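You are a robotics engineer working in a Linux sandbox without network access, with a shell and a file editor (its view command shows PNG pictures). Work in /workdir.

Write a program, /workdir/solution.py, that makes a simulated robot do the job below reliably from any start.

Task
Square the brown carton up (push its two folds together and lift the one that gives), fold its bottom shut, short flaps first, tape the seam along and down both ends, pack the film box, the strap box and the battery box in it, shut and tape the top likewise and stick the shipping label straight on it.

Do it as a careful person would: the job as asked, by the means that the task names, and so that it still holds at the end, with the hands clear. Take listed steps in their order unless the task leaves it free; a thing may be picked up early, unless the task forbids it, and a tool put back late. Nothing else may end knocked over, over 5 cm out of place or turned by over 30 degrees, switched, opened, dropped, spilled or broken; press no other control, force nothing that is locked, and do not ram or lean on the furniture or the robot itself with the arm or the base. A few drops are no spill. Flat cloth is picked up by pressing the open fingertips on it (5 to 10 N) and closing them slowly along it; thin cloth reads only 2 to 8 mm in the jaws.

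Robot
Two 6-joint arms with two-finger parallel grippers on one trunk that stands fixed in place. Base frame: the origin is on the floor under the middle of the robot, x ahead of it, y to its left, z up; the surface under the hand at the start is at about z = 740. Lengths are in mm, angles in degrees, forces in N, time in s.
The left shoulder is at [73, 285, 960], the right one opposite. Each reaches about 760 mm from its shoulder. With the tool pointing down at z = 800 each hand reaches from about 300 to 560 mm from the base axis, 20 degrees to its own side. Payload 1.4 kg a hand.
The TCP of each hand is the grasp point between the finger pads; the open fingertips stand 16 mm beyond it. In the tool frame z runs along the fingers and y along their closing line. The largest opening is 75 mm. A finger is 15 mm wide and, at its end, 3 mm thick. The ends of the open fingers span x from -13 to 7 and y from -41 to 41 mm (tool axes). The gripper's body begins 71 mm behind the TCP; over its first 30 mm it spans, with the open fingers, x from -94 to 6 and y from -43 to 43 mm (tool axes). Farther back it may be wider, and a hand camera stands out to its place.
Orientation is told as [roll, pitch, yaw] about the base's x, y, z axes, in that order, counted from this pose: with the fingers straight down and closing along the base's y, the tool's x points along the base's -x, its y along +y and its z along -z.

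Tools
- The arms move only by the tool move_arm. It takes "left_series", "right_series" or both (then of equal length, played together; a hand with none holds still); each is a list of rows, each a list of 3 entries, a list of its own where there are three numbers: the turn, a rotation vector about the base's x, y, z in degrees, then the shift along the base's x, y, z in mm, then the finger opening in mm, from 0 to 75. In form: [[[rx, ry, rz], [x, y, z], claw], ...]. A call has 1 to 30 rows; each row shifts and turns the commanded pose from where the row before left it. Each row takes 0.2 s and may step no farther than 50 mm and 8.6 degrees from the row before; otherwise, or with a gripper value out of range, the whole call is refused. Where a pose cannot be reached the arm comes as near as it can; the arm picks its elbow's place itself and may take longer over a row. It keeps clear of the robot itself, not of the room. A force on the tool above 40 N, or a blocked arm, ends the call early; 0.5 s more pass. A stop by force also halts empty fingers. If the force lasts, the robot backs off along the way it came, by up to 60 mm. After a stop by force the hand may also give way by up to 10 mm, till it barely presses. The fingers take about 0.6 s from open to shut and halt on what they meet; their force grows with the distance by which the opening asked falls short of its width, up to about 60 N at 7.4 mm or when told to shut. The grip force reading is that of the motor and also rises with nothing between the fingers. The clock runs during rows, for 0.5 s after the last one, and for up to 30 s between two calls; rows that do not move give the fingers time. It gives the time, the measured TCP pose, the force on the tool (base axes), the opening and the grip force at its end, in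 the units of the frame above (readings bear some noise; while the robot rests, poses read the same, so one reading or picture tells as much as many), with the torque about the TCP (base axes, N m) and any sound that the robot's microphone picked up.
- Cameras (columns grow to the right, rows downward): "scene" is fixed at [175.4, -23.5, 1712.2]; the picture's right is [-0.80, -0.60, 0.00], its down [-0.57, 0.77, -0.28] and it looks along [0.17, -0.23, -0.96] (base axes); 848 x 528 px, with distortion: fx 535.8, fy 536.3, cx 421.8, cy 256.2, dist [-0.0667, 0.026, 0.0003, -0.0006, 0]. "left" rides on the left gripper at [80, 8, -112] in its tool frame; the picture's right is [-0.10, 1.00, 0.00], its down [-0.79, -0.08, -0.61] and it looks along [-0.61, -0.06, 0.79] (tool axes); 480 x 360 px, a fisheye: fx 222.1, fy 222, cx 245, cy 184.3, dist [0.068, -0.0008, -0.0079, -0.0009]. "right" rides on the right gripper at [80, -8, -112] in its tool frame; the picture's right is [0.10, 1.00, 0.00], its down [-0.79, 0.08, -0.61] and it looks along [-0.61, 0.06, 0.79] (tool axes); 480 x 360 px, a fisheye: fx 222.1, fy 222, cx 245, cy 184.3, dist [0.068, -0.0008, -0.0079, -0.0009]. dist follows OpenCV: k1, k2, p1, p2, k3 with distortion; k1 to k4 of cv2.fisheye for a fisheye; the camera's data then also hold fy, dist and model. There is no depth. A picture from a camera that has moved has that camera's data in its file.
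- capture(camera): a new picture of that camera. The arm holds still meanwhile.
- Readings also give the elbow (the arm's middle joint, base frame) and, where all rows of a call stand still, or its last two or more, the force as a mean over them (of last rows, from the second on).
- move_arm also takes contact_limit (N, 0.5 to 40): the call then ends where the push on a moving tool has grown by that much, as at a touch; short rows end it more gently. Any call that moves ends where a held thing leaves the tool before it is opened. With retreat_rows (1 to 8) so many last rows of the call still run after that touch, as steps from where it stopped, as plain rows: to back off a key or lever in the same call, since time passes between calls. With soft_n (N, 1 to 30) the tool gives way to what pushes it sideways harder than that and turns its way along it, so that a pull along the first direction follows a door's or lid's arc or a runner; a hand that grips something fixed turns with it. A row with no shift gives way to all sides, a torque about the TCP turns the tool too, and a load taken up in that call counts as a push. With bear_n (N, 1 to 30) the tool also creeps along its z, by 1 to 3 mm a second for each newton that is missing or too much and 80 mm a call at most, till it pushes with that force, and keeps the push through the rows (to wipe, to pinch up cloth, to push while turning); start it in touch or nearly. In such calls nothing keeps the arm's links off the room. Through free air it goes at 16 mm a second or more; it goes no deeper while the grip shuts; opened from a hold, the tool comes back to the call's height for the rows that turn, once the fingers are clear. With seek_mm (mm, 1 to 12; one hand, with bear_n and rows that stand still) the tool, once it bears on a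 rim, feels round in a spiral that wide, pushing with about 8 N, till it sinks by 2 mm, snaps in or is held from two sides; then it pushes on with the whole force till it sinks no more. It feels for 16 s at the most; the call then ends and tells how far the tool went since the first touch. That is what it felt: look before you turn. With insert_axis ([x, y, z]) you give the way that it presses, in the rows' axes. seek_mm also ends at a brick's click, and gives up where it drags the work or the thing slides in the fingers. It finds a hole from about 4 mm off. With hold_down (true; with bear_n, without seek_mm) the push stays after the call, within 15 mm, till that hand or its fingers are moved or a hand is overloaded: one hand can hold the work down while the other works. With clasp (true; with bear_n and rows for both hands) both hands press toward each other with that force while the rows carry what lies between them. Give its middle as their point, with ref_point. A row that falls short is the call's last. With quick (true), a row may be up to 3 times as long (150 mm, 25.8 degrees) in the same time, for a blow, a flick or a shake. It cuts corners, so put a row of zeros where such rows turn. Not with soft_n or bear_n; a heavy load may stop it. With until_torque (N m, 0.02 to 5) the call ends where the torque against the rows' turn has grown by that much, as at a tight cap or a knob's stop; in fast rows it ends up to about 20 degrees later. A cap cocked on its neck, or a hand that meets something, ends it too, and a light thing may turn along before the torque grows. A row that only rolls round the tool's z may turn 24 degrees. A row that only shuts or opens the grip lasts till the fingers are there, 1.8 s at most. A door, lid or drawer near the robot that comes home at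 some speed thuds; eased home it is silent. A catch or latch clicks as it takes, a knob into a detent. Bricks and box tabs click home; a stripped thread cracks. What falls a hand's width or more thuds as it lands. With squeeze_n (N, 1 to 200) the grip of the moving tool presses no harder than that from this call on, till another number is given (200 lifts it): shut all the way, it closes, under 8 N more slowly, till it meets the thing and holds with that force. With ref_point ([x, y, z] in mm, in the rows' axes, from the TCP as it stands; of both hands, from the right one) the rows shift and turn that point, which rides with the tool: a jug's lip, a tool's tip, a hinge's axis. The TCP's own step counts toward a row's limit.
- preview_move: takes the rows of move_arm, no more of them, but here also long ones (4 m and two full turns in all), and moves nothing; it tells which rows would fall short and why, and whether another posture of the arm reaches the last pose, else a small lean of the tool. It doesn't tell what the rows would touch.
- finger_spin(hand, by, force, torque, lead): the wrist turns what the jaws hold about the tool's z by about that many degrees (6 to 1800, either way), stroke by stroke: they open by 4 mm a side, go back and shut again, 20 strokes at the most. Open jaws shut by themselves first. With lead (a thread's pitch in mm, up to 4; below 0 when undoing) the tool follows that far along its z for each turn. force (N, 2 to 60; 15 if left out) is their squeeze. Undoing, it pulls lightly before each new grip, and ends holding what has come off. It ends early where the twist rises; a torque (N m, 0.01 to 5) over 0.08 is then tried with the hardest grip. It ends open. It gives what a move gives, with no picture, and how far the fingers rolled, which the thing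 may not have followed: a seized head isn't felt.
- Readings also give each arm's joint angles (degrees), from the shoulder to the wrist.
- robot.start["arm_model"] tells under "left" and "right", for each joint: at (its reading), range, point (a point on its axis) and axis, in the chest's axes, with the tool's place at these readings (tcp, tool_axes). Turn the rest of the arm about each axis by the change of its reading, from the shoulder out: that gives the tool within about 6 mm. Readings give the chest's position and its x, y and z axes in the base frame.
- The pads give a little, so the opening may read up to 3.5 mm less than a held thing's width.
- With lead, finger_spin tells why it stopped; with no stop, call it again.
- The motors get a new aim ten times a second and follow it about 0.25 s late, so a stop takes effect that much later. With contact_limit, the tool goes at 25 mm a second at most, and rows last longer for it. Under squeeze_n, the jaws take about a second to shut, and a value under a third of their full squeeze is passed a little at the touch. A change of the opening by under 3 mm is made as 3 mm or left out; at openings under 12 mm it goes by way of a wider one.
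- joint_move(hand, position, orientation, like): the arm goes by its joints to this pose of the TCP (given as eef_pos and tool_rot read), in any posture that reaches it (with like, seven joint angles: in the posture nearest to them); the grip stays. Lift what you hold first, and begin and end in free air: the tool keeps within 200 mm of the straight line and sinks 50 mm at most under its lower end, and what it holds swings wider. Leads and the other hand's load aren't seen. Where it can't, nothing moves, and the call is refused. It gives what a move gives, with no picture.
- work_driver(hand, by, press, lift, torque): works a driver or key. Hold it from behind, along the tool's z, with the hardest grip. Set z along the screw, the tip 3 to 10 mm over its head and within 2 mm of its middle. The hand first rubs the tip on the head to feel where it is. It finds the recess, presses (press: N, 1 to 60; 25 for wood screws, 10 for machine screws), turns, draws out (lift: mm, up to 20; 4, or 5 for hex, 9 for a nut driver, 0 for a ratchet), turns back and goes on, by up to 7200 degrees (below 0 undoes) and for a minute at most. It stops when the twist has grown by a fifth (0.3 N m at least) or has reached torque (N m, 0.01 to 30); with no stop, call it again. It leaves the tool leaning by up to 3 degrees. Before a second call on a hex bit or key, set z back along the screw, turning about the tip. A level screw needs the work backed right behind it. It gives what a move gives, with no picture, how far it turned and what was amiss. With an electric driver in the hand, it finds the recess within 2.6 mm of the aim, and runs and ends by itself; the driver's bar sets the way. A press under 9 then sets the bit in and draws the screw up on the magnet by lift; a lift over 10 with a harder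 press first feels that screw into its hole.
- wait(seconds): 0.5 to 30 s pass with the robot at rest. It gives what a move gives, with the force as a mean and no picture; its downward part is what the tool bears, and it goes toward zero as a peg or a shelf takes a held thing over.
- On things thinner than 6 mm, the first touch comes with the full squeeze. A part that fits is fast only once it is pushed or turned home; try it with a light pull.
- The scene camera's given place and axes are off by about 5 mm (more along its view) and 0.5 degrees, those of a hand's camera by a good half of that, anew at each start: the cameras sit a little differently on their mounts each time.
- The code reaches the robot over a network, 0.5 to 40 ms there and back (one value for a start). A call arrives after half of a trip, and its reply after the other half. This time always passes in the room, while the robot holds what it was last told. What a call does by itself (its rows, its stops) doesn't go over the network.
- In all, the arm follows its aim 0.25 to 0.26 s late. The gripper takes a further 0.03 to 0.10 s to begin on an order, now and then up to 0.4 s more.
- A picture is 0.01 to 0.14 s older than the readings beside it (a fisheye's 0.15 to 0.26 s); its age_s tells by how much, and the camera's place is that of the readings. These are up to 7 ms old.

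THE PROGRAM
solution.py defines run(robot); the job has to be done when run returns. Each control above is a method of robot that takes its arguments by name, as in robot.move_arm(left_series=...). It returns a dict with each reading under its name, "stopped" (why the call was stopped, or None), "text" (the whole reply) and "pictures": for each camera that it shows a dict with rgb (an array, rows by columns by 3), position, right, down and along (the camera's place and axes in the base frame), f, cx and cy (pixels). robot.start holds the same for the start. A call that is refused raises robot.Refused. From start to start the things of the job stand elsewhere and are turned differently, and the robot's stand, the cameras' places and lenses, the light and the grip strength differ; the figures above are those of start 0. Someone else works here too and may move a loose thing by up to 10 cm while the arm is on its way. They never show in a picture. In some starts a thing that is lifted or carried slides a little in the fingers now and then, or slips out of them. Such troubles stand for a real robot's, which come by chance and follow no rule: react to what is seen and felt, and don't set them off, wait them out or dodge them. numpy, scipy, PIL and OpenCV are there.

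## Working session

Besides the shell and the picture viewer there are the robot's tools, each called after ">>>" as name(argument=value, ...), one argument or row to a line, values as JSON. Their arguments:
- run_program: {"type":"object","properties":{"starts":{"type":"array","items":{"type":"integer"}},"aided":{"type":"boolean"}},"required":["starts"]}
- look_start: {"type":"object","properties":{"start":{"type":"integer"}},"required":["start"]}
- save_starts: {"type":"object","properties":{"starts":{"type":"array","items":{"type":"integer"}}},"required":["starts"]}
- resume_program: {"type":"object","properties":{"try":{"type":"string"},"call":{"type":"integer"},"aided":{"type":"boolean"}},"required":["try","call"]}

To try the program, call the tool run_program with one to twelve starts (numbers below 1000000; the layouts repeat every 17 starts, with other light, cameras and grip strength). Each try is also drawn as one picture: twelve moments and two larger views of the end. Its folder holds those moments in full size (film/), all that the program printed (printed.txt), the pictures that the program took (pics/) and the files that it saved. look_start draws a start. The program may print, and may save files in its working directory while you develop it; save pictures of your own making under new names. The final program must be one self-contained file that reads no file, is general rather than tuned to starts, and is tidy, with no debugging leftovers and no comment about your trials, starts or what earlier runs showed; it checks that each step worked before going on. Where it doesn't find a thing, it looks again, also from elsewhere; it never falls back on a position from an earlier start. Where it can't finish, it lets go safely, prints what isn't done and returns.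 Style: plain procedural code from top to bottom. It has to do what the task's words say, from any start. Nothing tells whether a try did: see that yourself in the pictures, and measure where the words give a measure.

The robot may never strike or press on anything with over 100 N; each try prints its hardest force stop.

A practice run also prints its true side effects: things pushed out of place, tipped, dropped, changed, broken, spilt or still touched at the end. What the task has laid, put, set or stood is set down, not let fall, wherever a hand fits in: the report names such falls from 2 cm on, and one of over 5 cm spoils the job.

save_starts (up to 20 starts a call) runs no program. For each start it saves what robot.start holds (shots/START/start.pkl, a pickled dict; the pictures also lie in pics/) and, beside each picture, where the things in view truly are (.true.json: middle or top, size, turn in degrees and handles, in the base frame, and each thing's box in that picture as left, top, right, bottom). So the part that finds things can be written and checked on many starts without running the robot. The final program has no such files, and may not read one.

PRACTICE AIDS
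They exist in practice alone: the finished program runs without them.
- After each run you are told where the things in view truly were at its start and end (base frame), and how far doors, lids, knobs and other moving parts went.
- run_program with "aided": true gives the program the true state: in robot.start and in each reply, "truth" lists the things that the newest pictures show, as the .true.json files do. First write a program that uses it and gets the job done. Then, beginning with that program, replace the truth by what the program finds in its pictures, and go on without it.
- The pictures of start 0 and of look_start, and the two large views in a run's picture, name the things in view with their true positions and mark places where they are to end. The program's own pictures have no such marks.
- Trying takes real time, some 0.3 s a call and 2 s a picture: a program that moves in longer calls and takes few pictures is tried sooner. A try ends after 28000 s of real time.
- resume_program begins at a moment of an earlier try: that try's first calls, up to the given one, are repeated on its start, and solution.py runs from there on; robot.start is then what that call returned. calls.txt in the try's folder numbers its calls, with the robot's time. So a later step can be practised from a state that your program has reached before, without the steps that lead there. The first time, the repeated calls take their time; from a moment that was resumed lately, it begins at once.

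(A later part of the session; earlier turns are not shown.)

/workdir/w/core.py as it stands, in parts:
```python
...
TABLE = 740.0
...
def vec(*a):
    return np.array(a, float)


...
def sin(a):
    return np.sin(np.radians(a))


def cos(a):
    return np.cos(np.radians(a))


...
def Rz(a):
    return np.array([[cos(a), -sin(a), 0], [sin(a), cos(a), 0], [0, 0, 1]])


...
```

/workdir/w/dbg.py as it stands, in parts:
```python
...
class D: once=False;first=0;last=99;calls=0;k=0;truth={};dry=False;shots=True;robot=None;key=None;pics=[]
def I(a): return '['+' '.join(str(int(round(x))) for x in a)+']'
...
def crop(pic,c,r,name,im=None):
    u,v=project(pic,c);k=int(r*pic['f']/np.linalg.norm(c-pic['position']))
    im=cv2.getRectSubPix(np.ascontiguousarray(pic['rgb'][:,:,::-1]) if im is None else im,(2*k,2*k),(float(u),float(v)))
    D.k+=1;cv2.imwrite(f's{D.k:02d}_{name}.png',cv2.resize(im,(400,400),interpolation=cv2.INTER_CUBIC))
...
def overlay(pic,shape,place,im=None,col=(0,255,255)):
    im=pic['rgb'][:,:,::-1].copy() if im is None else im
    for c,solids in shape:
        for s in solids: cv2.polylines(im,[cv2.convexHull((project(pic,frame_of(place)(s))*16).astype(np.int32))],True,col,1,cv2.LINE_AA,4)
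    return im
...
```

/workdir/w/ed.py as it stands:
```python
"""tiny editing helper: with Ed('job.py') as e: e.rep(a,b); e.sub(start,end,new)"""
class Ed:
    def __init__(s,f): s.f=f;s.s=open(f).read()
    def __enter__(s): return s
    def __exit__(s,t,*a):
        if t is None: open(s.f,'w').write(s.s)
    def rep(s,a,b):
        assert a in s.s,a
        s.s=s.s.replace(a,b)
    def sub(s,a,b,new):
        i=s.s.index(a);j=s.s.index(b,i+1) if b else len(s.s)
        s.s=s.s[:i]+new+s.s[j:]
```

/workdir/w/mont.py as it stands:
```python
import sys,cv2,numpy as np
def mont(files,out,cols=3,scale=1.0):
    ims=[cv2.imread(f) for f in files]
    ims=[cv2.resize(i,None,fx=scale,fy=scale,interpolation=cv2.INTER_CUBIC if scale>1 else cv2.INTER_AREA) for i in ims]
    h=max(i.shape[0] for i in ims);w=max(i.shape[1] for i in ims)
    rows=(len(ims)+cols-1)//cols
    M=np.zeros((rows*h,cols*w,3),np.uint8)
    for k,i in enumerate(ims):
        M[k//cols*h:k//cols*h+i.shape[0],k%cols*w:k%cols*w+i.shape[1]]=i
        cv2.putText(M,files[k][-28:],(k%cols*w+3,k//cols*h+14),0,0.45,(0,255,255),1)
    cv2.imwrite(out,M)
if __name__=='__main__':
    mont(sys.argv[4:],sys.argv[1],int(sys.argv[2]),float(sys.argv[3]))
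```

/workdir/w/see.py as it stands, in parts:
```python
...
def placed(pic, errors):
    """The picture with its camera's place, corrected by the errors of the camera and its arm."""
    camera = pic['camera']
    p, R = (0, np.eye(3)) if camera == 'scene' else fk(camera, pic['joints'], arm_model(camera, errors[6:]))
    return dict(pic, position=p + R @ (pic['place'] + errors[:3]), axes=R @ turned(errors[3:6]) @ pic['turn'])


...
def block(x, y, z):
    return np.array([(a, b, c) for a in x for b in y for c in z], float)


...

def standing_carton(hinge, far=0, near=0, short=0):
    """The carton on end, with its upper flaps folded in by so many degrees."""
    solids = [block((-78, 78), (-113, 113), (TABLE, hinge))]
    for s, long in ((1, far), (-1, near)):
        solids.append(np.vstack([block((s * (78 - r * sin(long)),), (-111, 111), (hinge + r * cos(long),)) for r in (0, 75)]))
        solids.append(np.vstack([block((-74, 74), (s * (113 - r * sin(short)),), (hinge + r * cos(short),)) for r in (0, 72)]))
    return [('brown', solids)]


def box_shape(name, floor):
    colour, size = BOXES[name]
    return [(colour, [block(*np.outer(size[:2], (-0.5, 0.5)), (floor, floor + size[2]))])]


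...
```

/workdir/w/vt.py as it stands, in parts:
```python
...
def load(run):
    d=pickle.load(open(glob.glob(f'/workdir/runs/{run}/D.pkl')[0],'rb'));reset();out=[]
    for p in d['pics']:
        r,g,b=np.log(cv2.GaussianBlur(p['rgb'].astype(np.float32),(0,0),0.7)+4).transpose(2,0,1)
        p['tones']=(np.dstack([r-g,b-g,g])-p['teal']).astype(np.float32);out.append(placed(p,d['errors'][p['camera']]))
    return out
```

```bash
cd /workdir/w; cat > st.sh <<'E'
#!/bin/bash
# st.sh RUN FROM TO : log of these steps
awk -v a=$2 -v b=${3:-$2} '/^== step/{s=$3} s>=a&&s<=b' /workdir/runs/$1*/log.txt | sed -E 's/np.float64//g; s/ (ba|fr|le|ri)wa=[-0-9]+//g; s/(ba|fr|le|ri)bofl/\1B/g; s/(ba|fr|le|ri)tofl/\1T/g; s/Trying to [^:]*: /! /; s/ see carton//' | grep -v -E "${X:-zzz}" | cut -c1-${W:-120} | head -${N:-40}
E
chmod +x st.sh; N=34 ./st.sh 092_start38 2 6
```

```text
== step 2 call 53 t 86.0
  scene [430 -93 3] q0.98 0  [429 -92 742] -87.0 0
squaring place [ 445. -100.    5.]
STOP row 7 (left hand): the force on the tool passed its limit at 40 N 
! an arm was stopped on its way.
  scene [430 -93 3] q0.98 0  [429 -92 742] -87.0 0
squaring place [ 445. -100.    5.]
 l tip[404 29 738] err[-5 4 -3][1 1 0] F[-3 4 5] w0.0
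 r tip[429 -372 743] err[-2 0 -1][0 0 0] F[0 -2 2] w0.0
 l tip[403 24 740] err[-6 5 1][0 1 0] F[-7 26 14] w0.0
 r tip[417 -326 770] err[-12 15 -1][4 2 0] F[1 -25 0] w0.0
 l tip[403 28 739] err[-5 4 0][1 1 0] F[3 2 3] w0.0
 r tip[417 -275 862] err[-9 12 -6][3 2 1] F[1 -6 -2] w0.0
 r tip[418 -76 844] err[4 10 16][3 -1 0] F[-5 -4 6] w49.9
    135  [434 -79 742] -88.0 0
  scene [435 -82 2] q0.96 95  [433 -79 742] -89.0 0
== step 3 call 91 t 198.9
  scene [435 -82 2] q0.96 lying  [433 -79 742] -89.0 0
  see film box scene [507 107 13] q0.86  true [505 111 759] 12.0
  see strap box scene [361 142 35] q0.97  true [359 144 760] 35.0
  see battery box scene [301 250 -77] q0.78  true [299 252 755] -76.0
work place [ 430. -180.    0.]
STOP row 2 (right hand): the held thing left the tool
! an arm was stopped on its way.
  scene [389 -96 5] q0.96 lying  [386 -88 742] -85.0 0
  see film box scene [506 108 13] q0.87  true [505 111 759] 12.0
  see strap box scene [361 142 36] q0.97  true [359 144 760] 35.0
  see battery box scene [301 250 -77] q0.78  true [299 252 755] -76.0
work place [ 430. -180.    0.]
UNREACH right [284. -99. 895.] [ 39. -29. 176. -26.  98. 114.]
 r tip[308 -91 939] err[3 1 13][1 -3 0] F[-1 4 -4] w6.0
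 r tip[486 -171 969] err[-8 4 12][0 1 0] F[-9 2 3] w2.7
    stand  baB=11 baT=6 [335 -157 871] -90.0 92
  scene [405 -186 1] q0.73 standing  [328 -158 866] -91.0 90
```

```bash
cd /workdir/w; N=14 ./st.sh 092_start38 4 6; echo; N=24 X="box" ./st.sh 092_start37 3; echo; N=30 X="box" ./st.sh 092_start36 3 5
```

```text
== step 4 call 125 t 252.7
  scene [405 -184 1] q0.73 standing  [328 -158 866] -91.0 90
 l tip[395 -80 877] err[2 3 2][1 -1 1] F[-3 5 4] w13.0
 r tip[395 -289 874] err[-3 -4 -1][-1 1 -1] F[3 -1 -1] w14.1
    short  baB=-1 frB=-1 frT=2 leB=163 riB=166 [330 -180 866] -93.0 90
== step 5 call 135 t 278.9
  scene [409 -188 -4] q0.79 standing  [330 -172 866] -94.0 90
 l tip[441 -102 934] err[2 4 10][-3 3 0] F[1 5 18] w2.9
    down  baB=73 baT=1 frB=-43 frT=-12 leB=96 riB=98 [343 -173 867] -94.0 86
== step 6 call 153 t 317.6
  scene [403 -180 -7] q0.75 standing  [332 -171 866] -89.0 90
! it is not in the fingers.
  scene [397 -189 -6] q0.73 standing  [328 -182 866] -86.0 90
! it is not in the fingers.

== step 3 call 92 t 199.2
  scene [469 -163 -5] q0.92 lying  [469 -170 742] -95.0 0
work place [ 430. -180.    0.]
STOP row 2 (right hand): the held thing left the tool
! an arm was stopped on its way.
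  scene [439 -167 -4] q0.92 lying  [441 -169 742] -94.0 0
work place [ 430. -180.    0.]
STOP row 2 (right hand): the held thing left the tool
! an arm was stopped on its way.
  scene [394 -174 0] q0.96 lying  [399 -172 742] -90.0 0
work place [ 430. -180.    0.]
UNREACH right [ 289. -173.  896.] [ 11. -38. 178. -16.  78. 102.]
UNREACH right [ 289. -173.  901.] [ 11. -40. 177. -13.  78. 102.]
 r tip[317 -168 935] err[5 0 9][0 -3 0] F[-2 1 -2] w6.5
 r tip[488 -172 966] err[-6 2 9][0 0 0] F[-10 2 2] w2.7
    stand  baB=11 baT=6 [339 -179 871] -90.0 92
  scene [405 -178 0] q0.64 standing  [332 -179 866] -90.0 90
  right [406 -179 0] q0.78 standing  [332 -179 866] -90.0 90

== step 3 call 92 t 203.9
  scene [455 -223 -6] q0.96 lying  [457 -255 742] -96.0 0
work place [ 420. -220.    0.]
 r tip[379 -223 935] err[8 -2 11][0 -3 -1] F[1 0 -5] w6.4
 r tip[477 -215 964] err[-6 0 7][0 1 -1] F[-9 0 2] w2.6
    stand  baB=9 baT=5 leT=1 [336 -234 869] -92.0 91
  right [398 -231 -7] q0.80 standing  leT=1 [331 -233 866] -92.0 90
== step 4 call 115 t 242.7
  right [399 -231 -6] q0.79 standing  leT=1 [331 -233 866] -92.0 90
 l tip[407 -112 877] err[8 17 2][3 -1 2] F[-2 7 3] w13.0
 r tip[374 -336 870] err[-6 -6 -5][-2 1 -2] F[4 -3 0] w14.2
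    short  frB=-1 leB=164 leT=1 riB=14 [334 -205 866] -95.0 90
== step 5 call 130 t 279.1
  right [363 -171 -12] q0.71 standing  baT=1 frT=1 leB=103 riB=8 [282 -158 885] -107.0 90
! it is not in the fingers.
  right [352 -186 -18] q0.73 standing  baT=1 frT=1 leB=103 riB=8 [282 -158 885] -107.0 90
 l tip[386 -106 972] err[-35 14 12][2 15 -2] F[4 5 19] w6.1
    down  baB=2 frT=13 leB=98 riB=8 [238 -148 866] -108.0 80
! it jams.
  scene [326 -190 -12] q0.54 standing  riB=8 [256 -174 866] -102.0 90
  right [336 -192 -3] q0.73 standing  baB=1 frT=1 leB=98 riB=8 [256 -174 866] -102.0 90
 l tip[369 -117 982] err[-17 -6 23][-4 8 -2] F[2 2 14] w10.4
    down  baB=2 frT=3 leB=98 riB=8 [223 -180 865] -101.0 83
! it jams.
  scene [306 -202 -11] q0.53 standing  riB=8 [237 -188 866] -101.0 90
  right [327 -208 -9] q0.71 standing  baB=1 leB=97 riB=8 [237 -188 866] -101.0 90
 l tip[387 -140 974] err[-12 -5 7][-1 7 0] F[-1 5 6] w5.2
    down  baB=2 frT=-1 leB=97 riB=8 [238 -201 867] -99.0 86
! it jams.
END t 447.7 calls 211
```

```bash
cd /workdir/w; ls ../runs/092_start38/s*.png ../runs/092_start36/s*.png | sed 's/.*092_//' | tr '\n' ' '; python3 mont.py a.png 4 0.8 ../runs/092_start38/s{07,09,10,11}*.png ../runs/092_start36/s{06,07,08,09}*.png
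```

```text
start36/s01_135.png start36/s02_see.png start36/s03_see.png start36/s04_stand.png start36/s05_see.png start36/s06_see.png start36/s07_short.png start36/s08_see.png start36/s09_see.png start36/s10_down.png start36/s11_see.png start36/s12_see.png start36/s13_down.png start36/s14_see.png start36/s15_see.png start36/s16_down.png start38/s01_135.png start38/s02_see.png start38/s03_see.png start38/s04_see.png start38/s05_stand.png start38/s06_see.png start38/s07_see.png start38/s08_short.png start38/s09_see.png start38/s10_down.png start38/s11_see.png start38/s12_see.png start38/s13_see.png start38/s14_see.png start38/s15_see.png 
```

View /workdir/w/a.png

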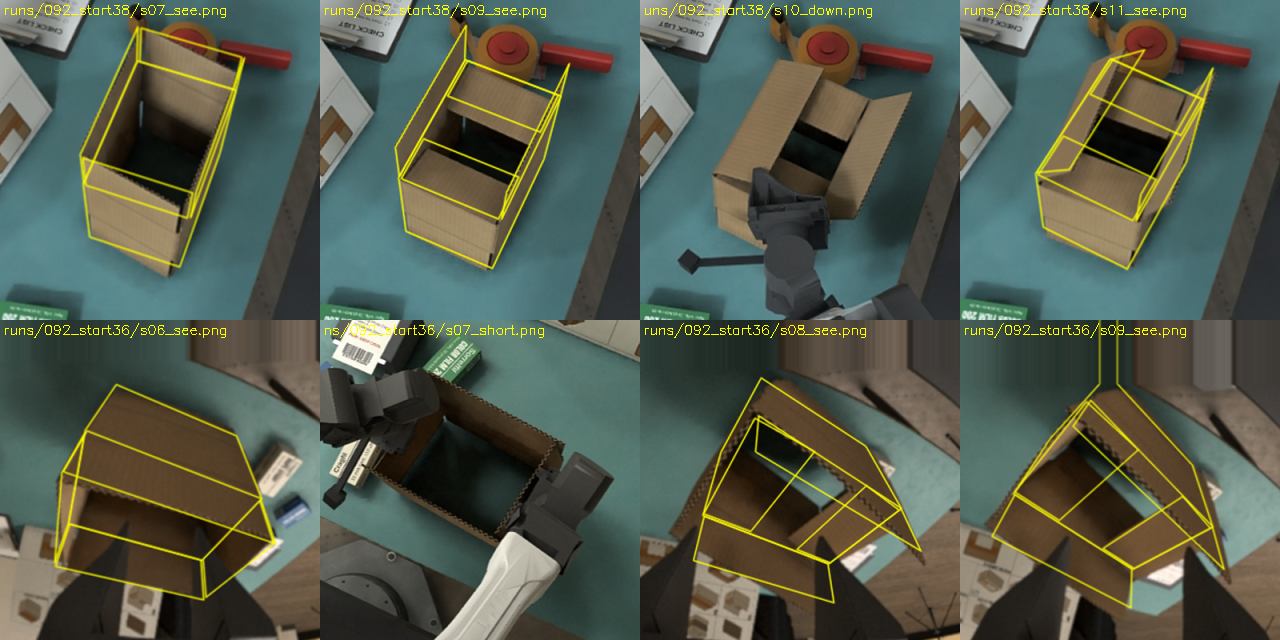

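```bash
cd /workdir/w; cat > vs.py <<'E'
"""offline test of the standing carton's pose on recorded scene pictures. usage: vs.py run-globs"""
import sys,glob,re,pickle,os
from see import *
import see,dbg
from dbg import I
from multiprocessing import Pool
def tones(p):
    r,g,b=np.log(cv2.GaussianBlur(p['rgb'].astype(np.float32),(0,0),0.7)+4).transpose(2,0,1)
    return (np.dstack([r-g,b-g,g])-p['teal']).astype(np.float32)
def cases(d):
    Dk=pickle.load(open(d+'/D.pkl','rb'));steps=[(int(m[1]),int(m[2])) for m in re.finditer(r'== step (\d+) call (\d+)',open(d+'/log.txt').read())]
    for n,c in steps:
        if n<4 or n in(12,24,25) or n>27: continue
        p=next((p for p in Dk['pics'] if p['call']>c and p['camera']=='scene'),None)
        if p is None or 'brown carton' not in p['truth']: continue
        k=n if n<12 else (n-13 if n>=17 else 4)
        fl=dict(far=0,near=0,short=0) if k==4 else dict(far=0,near=0,short=90) if k==5 else dict(far=46,near=0,short=90) if k==6 else dict(far=46,near=46,short=90) if k==7 else dict(far=90,near=90,short=90)
        t=p['truth']['brown carton'];y=t['yaw']+(90 if n<12 else -90)
        tr=np.r_[(vec(*t['centre'])+Rz(y)@vec(77,0,0))[:2],y]
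        if k>7 or abs((y+180)%360-180)>90: tr[2]=(y+110)%180-110
        yield d.split('/')[-1][-2:],n,placed(dict(p,tones=tones(p)),Dk['errors']['scene']),917 if n<12 else 846,fl,tr
def one(c):
    d,n,p,h,fl,tr=c;sh=standing_carton(h,**fl)
    pl,q=(see.locate_carton if hasattr(see,'locate_carton') else locate)(p,sh,tr+(9,-7,3),40,12)
    if os.environ.get('PIC'):
        dbg.D.k=0;dbg.crop(p,vec(*pl[:2],850),230,f'{d}_{n:02d}',dbg.overlay(p,sh,pl))
    return d,n,pl-tr,q
if __name__=='__main__':
    os.makedirs('/tmp/vs',exist_ok=True)
    C=[c for g in sys.argv[1:] for d in sorted(glob.glob('/workdir/runs/'+g+'*')) for c in cases(d)]
    os.chdir('/tmp/vs');R=Pool(4).map(one,C);last=None
    for d,n,e,q in R:
        if d!=last: print(f'\n{d}:',end='');last=d
        print(f' {n}{I(e)}{q*100:.0f}',end='')
    E=np.array([r[2] for r in R]);print('\nmean',E.mean(0).round(1),'sd',E.std(0).round(1),'max',abs(E).max(0).round(1))
E
nproc; python3 vs.py 092 075_start24 079 081
python3 - <<'E'
from ed import *
with Ed('see.py') as e:
    e.sub("def standing_carton(","def box_shape",'''def standing_carton(hinge, far=0, near=0, short=0):
    """The carton on end, with its upper flaps folded in by so many degrees. Bottom up, it is open below."""
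    solids = [block((-78, 78), (-113, 113), (TABLE, TABLE + 4))] if hinge < 900 else []
    for s, long in ((1, far), (-1, near)):
        solids += [block((s * 75, s * 79), (-114, 114), (TABLE, hinge)), block((-79, 79), (s * 110, s * 114), (TABLE, hinge))]
        solids.append(np.vstack([block((s * (x - r * sin(long)),), (-111, 111), (hinge + r * cos(long),))
                                 for r in (0, 75) for x in (75, 79)]))
        solids.append(np.vstack([block((-74, 74), (s * (y - r * sin(short)),), (hinge + r * cos(short),))
                                 for r in (0, 72) for y in (110, 114)]))
    return [('brown', solids)]


''')
E
PIC=1 python3 vs.py 092 075_start24 079 081
```

```text
2

34: 4[-11 7 1]77 5[-11 4 2]82 6[-12 3 1]81 7[-11 2 1]86 8[-11 0 1]76 9[-16 5 0]79 10[-10 10 0]74 11[-11 7 1]70
35: 4[-1 3 0]63 5[-1 1 1]68 6[-1 1 0]75 7[0 2 1]86
36: 4[-6 7 0]37 5[-7 1 -1]45
37: 4[-3 0 0]65 5[-2 -2 0]81 6[-3 -3 0]80 7[-3 -1 -1]86 8[-3 -3 -1]75 9[-9 0 0]75 10[-3 4 -1]75 11[-3 5 -1]70 13[-3 5 1]89 14[-4 5 1]86 15[-3 5 0]69 16[-3 5 0]66 17[-3 5 0]66 18[-3 5 1]77 19[-4 4 1]78 20[-4 3 1]85 21[-4 1 0]76 22[-7 1 0]75 23[-4 1 0]76
38: 4[1 -25 1]73 5[3 -11 0]78 6[-6 -10 -8]75
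24: 4[5 -10 -1]84 5[7 -8 -1]88 6[3 -5 1]87 7[2 -2 1]88 7[2 -2 1]88 8[3 -3 1]79 9[-1 -1 0]81 10[3 -1 1]78 11[3 -2 2]75 13[1 2 0]89 14[2 1 0]91 15[1 2 0]81 16[1 2 0]80 17[2 1 1]82 18[2 1 1]82 19[1 4 0]78 20[2 2 0]83
mean [-2.7  0.5  0.1] sd [5.  5.6 1.4] max [16.  25.   8.1]

34: 4[-10 5 0]86 5[-11 4 1]87 6[-11 3 0]85 7[-11 2 0]84 8[-11 1 1]74 9[-17 5 0]77 10[-11 11 1]72 11[-11 8 0]68
35: 4[-1 2 0]83 5[-1 1 1]80 6[0 2 0]83 7[0 1 1]88
36: 4[-7 5 0]79 5[-9 -3 -1]64
37: 4[-3 0 0]81 5[-3 -2 0]84 6[-2 -2 0]84 7[-3 -2 0]85 8[-3 -5 0]73 9[-10 0 0]74 10[-3 4 0]73 11[-3 4 -1]68 13[-5 5 1]88 14[-4 5 1]84 15[-4 5 0]67 16[-4 5 0]64 17[-4 5 0]65 18[-3 4 0]75 19[-4 4 1]75 20[-4 3 0]83 21[-5 1 0]75 22[-7 0 0]74 23[-4 1 0]74
38: 4[0 -26 3]78 5[3 -13 0]81 6[-5 -12 -8]79
24: 4[5 -9 0]82 5[5 -5 0]86 6[3 -5 1]84 7[1 -3 1]85 7[2 -3 1]86 8[3 -5 3]77 9[-1 -1 0]80 10[3 1 2]76 11[3 -3 1]73 13[0 3 2]87 14[1 1 1]89 15[1 1 0]79 16[1 1 0]78 17[1 2 1]80 18[1 1 1]80 19[1 4 0]75 20[1 2 0]81
mean [-3.   0.2  0.3] sd [4.9 5.8 1.4] max [17.  26.   8.1]
```

```bash
cd /workdir/w; for s in 34 35 36 37 38; do N=9 X="tip|squaring|step" ./st.sh 092_start$s 0 2 | grep -E "calib|scene" | sed -n 3,4p; done; grep -h "label scene" ../runs/092*/log.txt | head -5;  python3 mont.py a.png 3 1 /tmp/vs/s01_38_04.png /tmp/vs/s01_38_05.png /tmp/vs/s01_34_09.png
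```

```text
calibration [ 307.2 -249.4   24.3  141.4  834.2 -917.9  273.7] 0.2139899920186598
  see label scene [481 87 -25] q0.86  true [493 83 815] -116.0
calibration [ 489.8 -268.9  -19.4  301.8  998.2 -922.7  271.4] 0.2583788116809327
  see label scene [705 32 -9] q0.83  true [705 29 815] -98.0
calibration [ 443.  -251.2   -0.2  243.8  938.9 -923.7  273. ] 0.2551738958341986
  see label scene [548 53 -1] q0.82  true [555 50 815] -90.0
calibration [ 455.  -168.2   -7.5  297.8  994.2 -826.6  368.4] 0.27549463786120254
  see label scene [649 168 -35] q0.81  true [653 169 815] -125.0
calibration [ 431.3  -92.     3.   203.2  899.4 -729.   466.5] 0.1780885819163054
  see label scene [505 300 17] q0.85  true [504 303 815] -73.0
  see label scene [481 87 -25] q0.86  true [493 83 815] -116.0
  see label scene [705 32 -9] q0.83  true [705 29 815] -98.0
  see label scene [548 53 -1] q0.82  true [555 50 815] -90.0
  see label scene [649 168 -35] q0.81  true [653 169 815] -125.0
  see label scene [505 300 17] q0.85  true [504 303 815] -73.0
```

View /workdir/w/a.png

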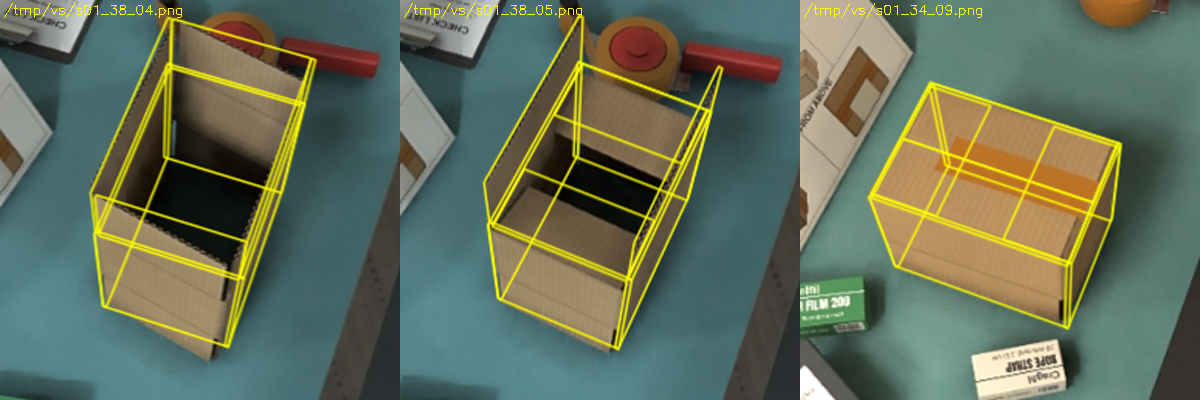

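```bash
cd /workdir/w; for r in 092_start34 092_start35 092_start36 092_start37 092_start38 075_start24; do echo "$r $(awk '/^== step/{s=$3} /wa=/&&s<9{ if(match($0,/lewa=[0-9]+/)) v=substr($0,RSTART+5,RLENGTH-5); else if(match($0,/riwa=[0-9]+/)) v=substr($0,RSTART+5,RLENGTH-5); else {match($0,/bawa=[0-9]+/); v=180-substr($0,RSTART+5,RLENGTH-5)}; if(v>3) printf "%s:%s%s ", s, ($1=="see"?"":$1"/"), v}' ../runs/$r/log.txt)"; done
```

```text
092_start34 3:stand/91 4:short/91 5:down/88 6:down/90 6:down/88 7:hold/87 7:taped/88 8:spun/88 
092_start35 3:stand/91 3:91 4:91 4:short/90 4:short/89 5:88 5:down/87 6:down/89 7:hold/87 7:hold/87 
092_start36 3:stand/92 3:91 4:91 4:short/86 5:87 5:87 5:down/87 5:87 5:87 5:down/87 5:87 5:87 5:down/87 
092_start37 3:stand/89 3:89 4:89 4:short/90 5:down/88 6:down/89 7:hold/87 7:taped/88 8:spun/88 
092_start38 3:stand/80 4:short/90 5:down/88 6:88 
075_start24 2:open/56 2:102/93 3:stand/85 4:short/88 5:down/88 6:down/92 7:hold/89 
```

```bash
cd /workdir/w; for s in 7 10 20 23; do N=16 X="see tape|r tip|taped|hold |soft|l tip|STOP" ./st.sh 092_start37 $s | sed -E 's/ 21\.[0-9] / /; s/ left \[.*//; s/heard: //g; s/ roller//' | tr '\n' ' '; echo; done; echo; N=22 X="see tape|r tip|taped" ./st.sh 092_start35 7;  N=12 X="see tape|r tip|taped" ./st.sh 092_start34 7
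```

```text
== step 7 call 196 t 391.4   scene [417 -164 0] q0.86 standing  [342 -165 866] -89.0 90  [1 -124 -36] [3 -9 0] 1  [6 -123 -20] [-1 -8 -9] 2  [6 -122 -8] [0 -6 -10] 2  [10 -106 24] [0 -2 -10] 2  [10 -99 18] [-1 -1 1] 3  [8 48 19] [-3 -4 -3] 6 heard ['rip', 'rip', 'rip', 'rip, rip, rip', 'snap'] 
== step 10 call 262 t 539.0   scene [422 -182 3] q0.75 standing  [502 -181 866] 94.0 90  [5 -131 -36] [4 -10 -1] 1  [7 -131 -23] [-2 -7 -9] 2  [9 -131 -6] [0 -7 -10] 3  [8 -114 25] [0 -1 -8] 3  [-3 -108 16] [4 -2 2] 3  [3 44 15] [-2 -4 -2] 5 heard ['rip', 'rip', 'rip', 'snap, rip, rip', 'snap'] ! the tape has torn.   scene [426 -191 3] q0.75 standing  [505 -190 866] 93.0 90  [4 -129 -35] [4 -11 -1] 1  [7 -129 -22] [0 -7 -9] 2  [7 -129 -7] [0 -7 -9] 3  [7 -111 25] [0 -2 -8] 3  [-1 -108 16] [3 -2 3] 3 
== step 20 call 545 t 1142.3   scene [432 -181 4] q0.85 standing  [359 -189 792] 94.0 90  [-2 -113 -39] [4 -7 -5] 1  [2 -112 -20] [-1 -5 -9] 2  [3 -112 -9] [0 -4 -9] 3  [8 -95 20] [0 -1 -8] 3  [1 -91 14] [4 -2 0] 3  [4 43 14] [-4 -4 0] 5 heard ['rip', 'rip', 'rip', 'rip, rip', 'snap'] 
== step 23 call 612 t 1291.0   scene [415 -181 3] q0.76 standing  [496 -178 792] -87.0 90  [5 -128 -38] [3 -11 -3] 1  [8 -129 -21] [0 -8 -10] 1  [10 -128 -8] [-1 -7 -10] 2  [7 -110 21] [1 0 -7] 2  [1 -106 13] [4 -1 1] 2  [1 44 12] [-2 -4 -2] 5 heard ['rip', 'rip', 'snap, rip, rip, rip', 'snap'] ! the tape has torn.   scene [417 -187 3] q0.72 standing  [497 -183 792] -87.0 90  [3 -128 -36] [4 -11 -2] 1  [8 -127 -20] [0 -7 -9] 2  [9 -126 -8] [0 -8 -10] 2  [9 -108 21] [2 -2 -6] 2  [-3 -104 11] [5 -1 2] 2 

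== step 7 call 193 t 412.1
  scene [414 -255 -1] q0.86 standing  [337 -254 866] -91.0 90
STOP row 2 (left hand): the arm was blocked (hand on something outside)
STOP row 1 (left hand): the arm was blocked (hand on something outside)
! the flaps cannot be held shut.
  scene [412 -248 0] q0.86 standing  [336 -251 866] -89.0 90
STOP row 2 (left hand): the arm was blocked (hand on something outside)
STOP row 1 (left hand): the arm was blocked (hand on something outside)
! the flaps cannot be held shut.
  scene [410 -246 2] q0.84 standing  [334 -250 866] -88.0 90
STOP row 2 (left hand): the arm was blocked (hand on something outside)
   soft 8.3 76 95
 l tip[412 -171 919] err[4 0 -2][0 -1 0] F[1 -1 12] w62.2
    hold  baB=88 baT=2 frB=91 leB=101 riB=102 [335 -250 866] -87.0 90
 roller [1 -120 -36] [2 -10 -1] 21.8 0 left [5 -1 -2]
 roller [2 -115 -21] [1 -7 -8] 21.8 0 left [6 -2 -1]
 roller [3 -114 -9] [0 -5 -9] 21.8 0 left [5 -2 -1]
heard []
! the tape does not stick on the wall.
  scene [407 -228 8] q0.81 standing  [332 -241 866] -82.0 90
STOP row 2 (left hand): the arm was blocked (hand on something outside)
   soft 8.3 76 95
== step 7 call 173 t 359.4
  scene [388 -206 -3] q0.86 standing  [323 -201 866] -94.0 90
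STOP row 2 (left hand): the arm was blocked (hand on something outside)
   soft 7.6 76 93
 l tip[393 -129 916] err[2 2 -5][1 0 1] F[-1 0 12] w62.0
    hold  baB=90 baT=1 frB=90 leB=96 leT=1 riB=98 [321 -202 866] -93.0 90
 roller [-3 -118 -38] [2 -11 0] 21.8 1 left [1 2 -5]
 roller [2 -118 -22] [-1 -7 -9] 21.8 2 left [1 2 -5]
 roller [1 -117 -9] [-1 -8 -9] 21.8 3 left [1 2 -5]
 roller [8 -101 24] [0 -2 -9] 21.8 3 left [1 3 -5]
 roller [3 -95 17] [2 -2 1] 21.8 4 left [1 3 -5]
 roller [8 46 17] [-1 -5 -4] 21.8 7 left [1 3 -5]
```

```bash
cd /workdir/w; N=16 ./st.sh 092_start34 4 6; N=9 ./st.sh 092_start35 4;  N=34 X="rivals" ./st.sh 092_start34 11 12 | head -24
```

```text
== step 4 call 109 t 224.4
  scene [382 -222 0] q0.77 standing  [316 -227 866] -91.0 90
 l tip[374 -119 881] err[2 2 5][1 -1 1] F[1 0 4] w14.0
 r tip[367 -328 874] err[-6 -5 -1][-2 1 -1] F[5 -2 1] w13.5
    short  frT=1 leB=161 leT=1 riB=165 [313 -227 866] -91.0 90
== step 5 call 120 t 251.6
  scene [381 -219 0] q0.82 standing  [314 -221 866] -91.0 90
 l tip[406 -133 922] err[1 2 -2][0 0 1] F[1 1 8] w2.5
    down  baB=80 baT=3 leB=96 leT=1 riB=98 [320 -224 866] -90.0 90
== step 6 call 138 t 290.6
  scene [380 -218 3] q0.81 standing  [315 -223 866] -88.0 90
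 l tip[371 -137 958] err[22 -1 23][-3 -7 2] F[-4 7 12] w2.8
    down  baB=46 baT=3 frB=53 leB=96 leT=1 riB=98 [344 -231 889] -83.0 98
! it jams.
  scene [390 -208 -3] q0.85 standing  [324 -206 866] -93.0 90
 l tip[370 -127 925] err[0 -3 1][0 -1 0] F[1 0 7] w2.5
== step 4 call 119 t 246.8
  scene [410 -269 -1] q0.63 standing  [334 -270 866] -91.0 90
  right [416 -268 -2] q0.81 standing  frT=1 leB=1 [334 -270 866] -91.0 90
 l tip[415 -169 888] err[3 -2 11][-1 -2 1] F[3 -4 3] w14.7
 r tip[397 -375 871] err[-6 -6 -4][-2 1 -1] F[2 -2 0] w14.7
    short  leB=157 riB=165 [332 -272 867] -92.0 90
! they do not go down far enough.
  scene [408 -272 -1] q0.72 standing  [332 -272 866] -91.0 90
 l tip[400 -169 869] err[-3 2 -8][1 0 1] F[2 -2 -1] w13.8
== step 11 call 275 t 584.7
  scene [393 -228 0] q0.70 standing  [481 -235 866] 90.0 90
clasp {'left': ((44.204441561481254), -60, 55), 'right': ((45.805015556764005), -70, 55)}
 l tip[393 -116 869] err[1 -1 3][-1 0 0] F[-5 16 1] w0.0
 r tip[385 -337 864] err[-8 5 -2][2 1 0] F[2 -12 1] w0.0
    clasp  baB=90 frB=90 leB=96 leT=1 riB=98 [481 -235 867] 90.0 90
 l tip[420 -109 820] err[0 -3 4][0 -1 0] F[1 5 3] w0.0
 r tip[414 -328 822] err[-6 6 6][1 1 -1] F[0 -7 5] w0.0
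    carried  baB=90 frB=90 frT=1 leB=95 leT=1 [425 -226 742] 89.0 0
  scene [411 -212 -1] q0.87 lying  [425 -225 742] 89.0 0
== step 12 call 297 t 634.2
  scene [412 -212 0] q0.88 lying  [425 -225 742] 89.0 0
clasp {'left': ((19.47175413231721), -55, 55), 'right': ((53.438815810936205), -70, 55)}
 l tip[417 -102 829] err[5 -3 10][-1 -1 0] F[-4 13 1] w0.0
 r tip[403 -321 811] err[-9 4 -8][1 2 0] F[-2 -12 3] w0.0
    clasp  baB=90 frB=90 frT=1 leB=95 leT=1 [427 -218 743] 88.0 1
 l tip[410 -111 810] err[10 -5 18][-2 -1 1] F[2 8 5] w0.0
 r tip[398 -330 795] err[-2 3 3][1 0 -1] F[0 -7 5] w0.0
    carried  baB=90 frB=90 frT=1 leB=94 leT=1 riB=96 [368 -225 776] 88.0 44
  scene [380 -224 -2] q0.84 lying  leT=1 [356 -223 757] 88.0 18
! it has fallen back.
  scene [379 -224 -2] q0.84 lying  leT=1 [356 -223 757] 88.0 18
clasp {'left': ((25.15896313311282), -60, 55), 'right': ((49.44774568341177), -65, 55)}
 l tip[387 -112 827] err[4 -1 8][-1 -1 0] F[-1 12 0] w0.0
```

```bash
cd /workdir/w; N=24 X="tip|rivals" ./st.sh 092_start34 2 3 | cut -c1-90; ls ../runs/092_start34/s*.png | sed 's/.*\///' | tr '\n' ' ' | cut -c1-700; python3 mont.py a.png 4 0.8 ../runs/092_start34/s01*.png $(ls ../runs/092_start34/s*down.png | sed -n 2p) $(ls ../runs/092_start34/s*{clasp,carried}.png | sort | sed -n 3,4p)
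```

```text
== step 2 call 53 t 84.1
  scene [306 -249 25] q0.97 0  [317 -256 742] -65.0 0
squaring place [ 420. -250.    0.]
  scene [435 -256 2] q0.97 0  [447 -263 742] -88.0 0
STOP row 6 (right hand): the arm was blocked
    135  [455 -257 742] -91.0 0
  scene [445 -251 -1] q0.91 95  [454 -255 742] -91.0 0
== step 3 call 90 t 194.7
  scene [445 -251 -1] q0.91 lying  [454 -255 742] -91.0 0
  see film box scene [555 -53 29] q0.82  true [567 -57 759] -151.0
  see strap box scene [303 -66 33] q0.93  true [314 -70 760] 33.0
  see battery box scene [293 79 47] q0.80  true [304 76 755] 45.0
work place [ 400. -220.    0.]
    stand  baB=14 baT=6 leT=1 [328 -227 872] -91.0 92
  scene [382 -222 0] q0.77 standing  [316 -227 866] -91.0 90
s01_135.png s02_see.png s03_see.png s04_stand.png s05_see.png s06_see.png s07_short.png s08_see.png s09_down.png s10_see.png s11_down.png s12_see.png s13_down.png s14_see.png s15_hold.png s16_taped.png s17_see.png s18_spun.png s19_see.png s20_see.png s21_spun.png s22_see.png s23_see.png s24_hold.png s25_taped.png s26_see.png s27_clasp.png s28_carried.png s29_see.png s30_see.png s31_clasp.png s32_carried.png s33_see.png s34_see.png s35_clasp.png s36_carried.png s37_see.png s38_see.png s39_clasp.png s40_carried.png s41_see.png s42_see.png s43_clasp.png s44_carried.png s45_see.png 
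```

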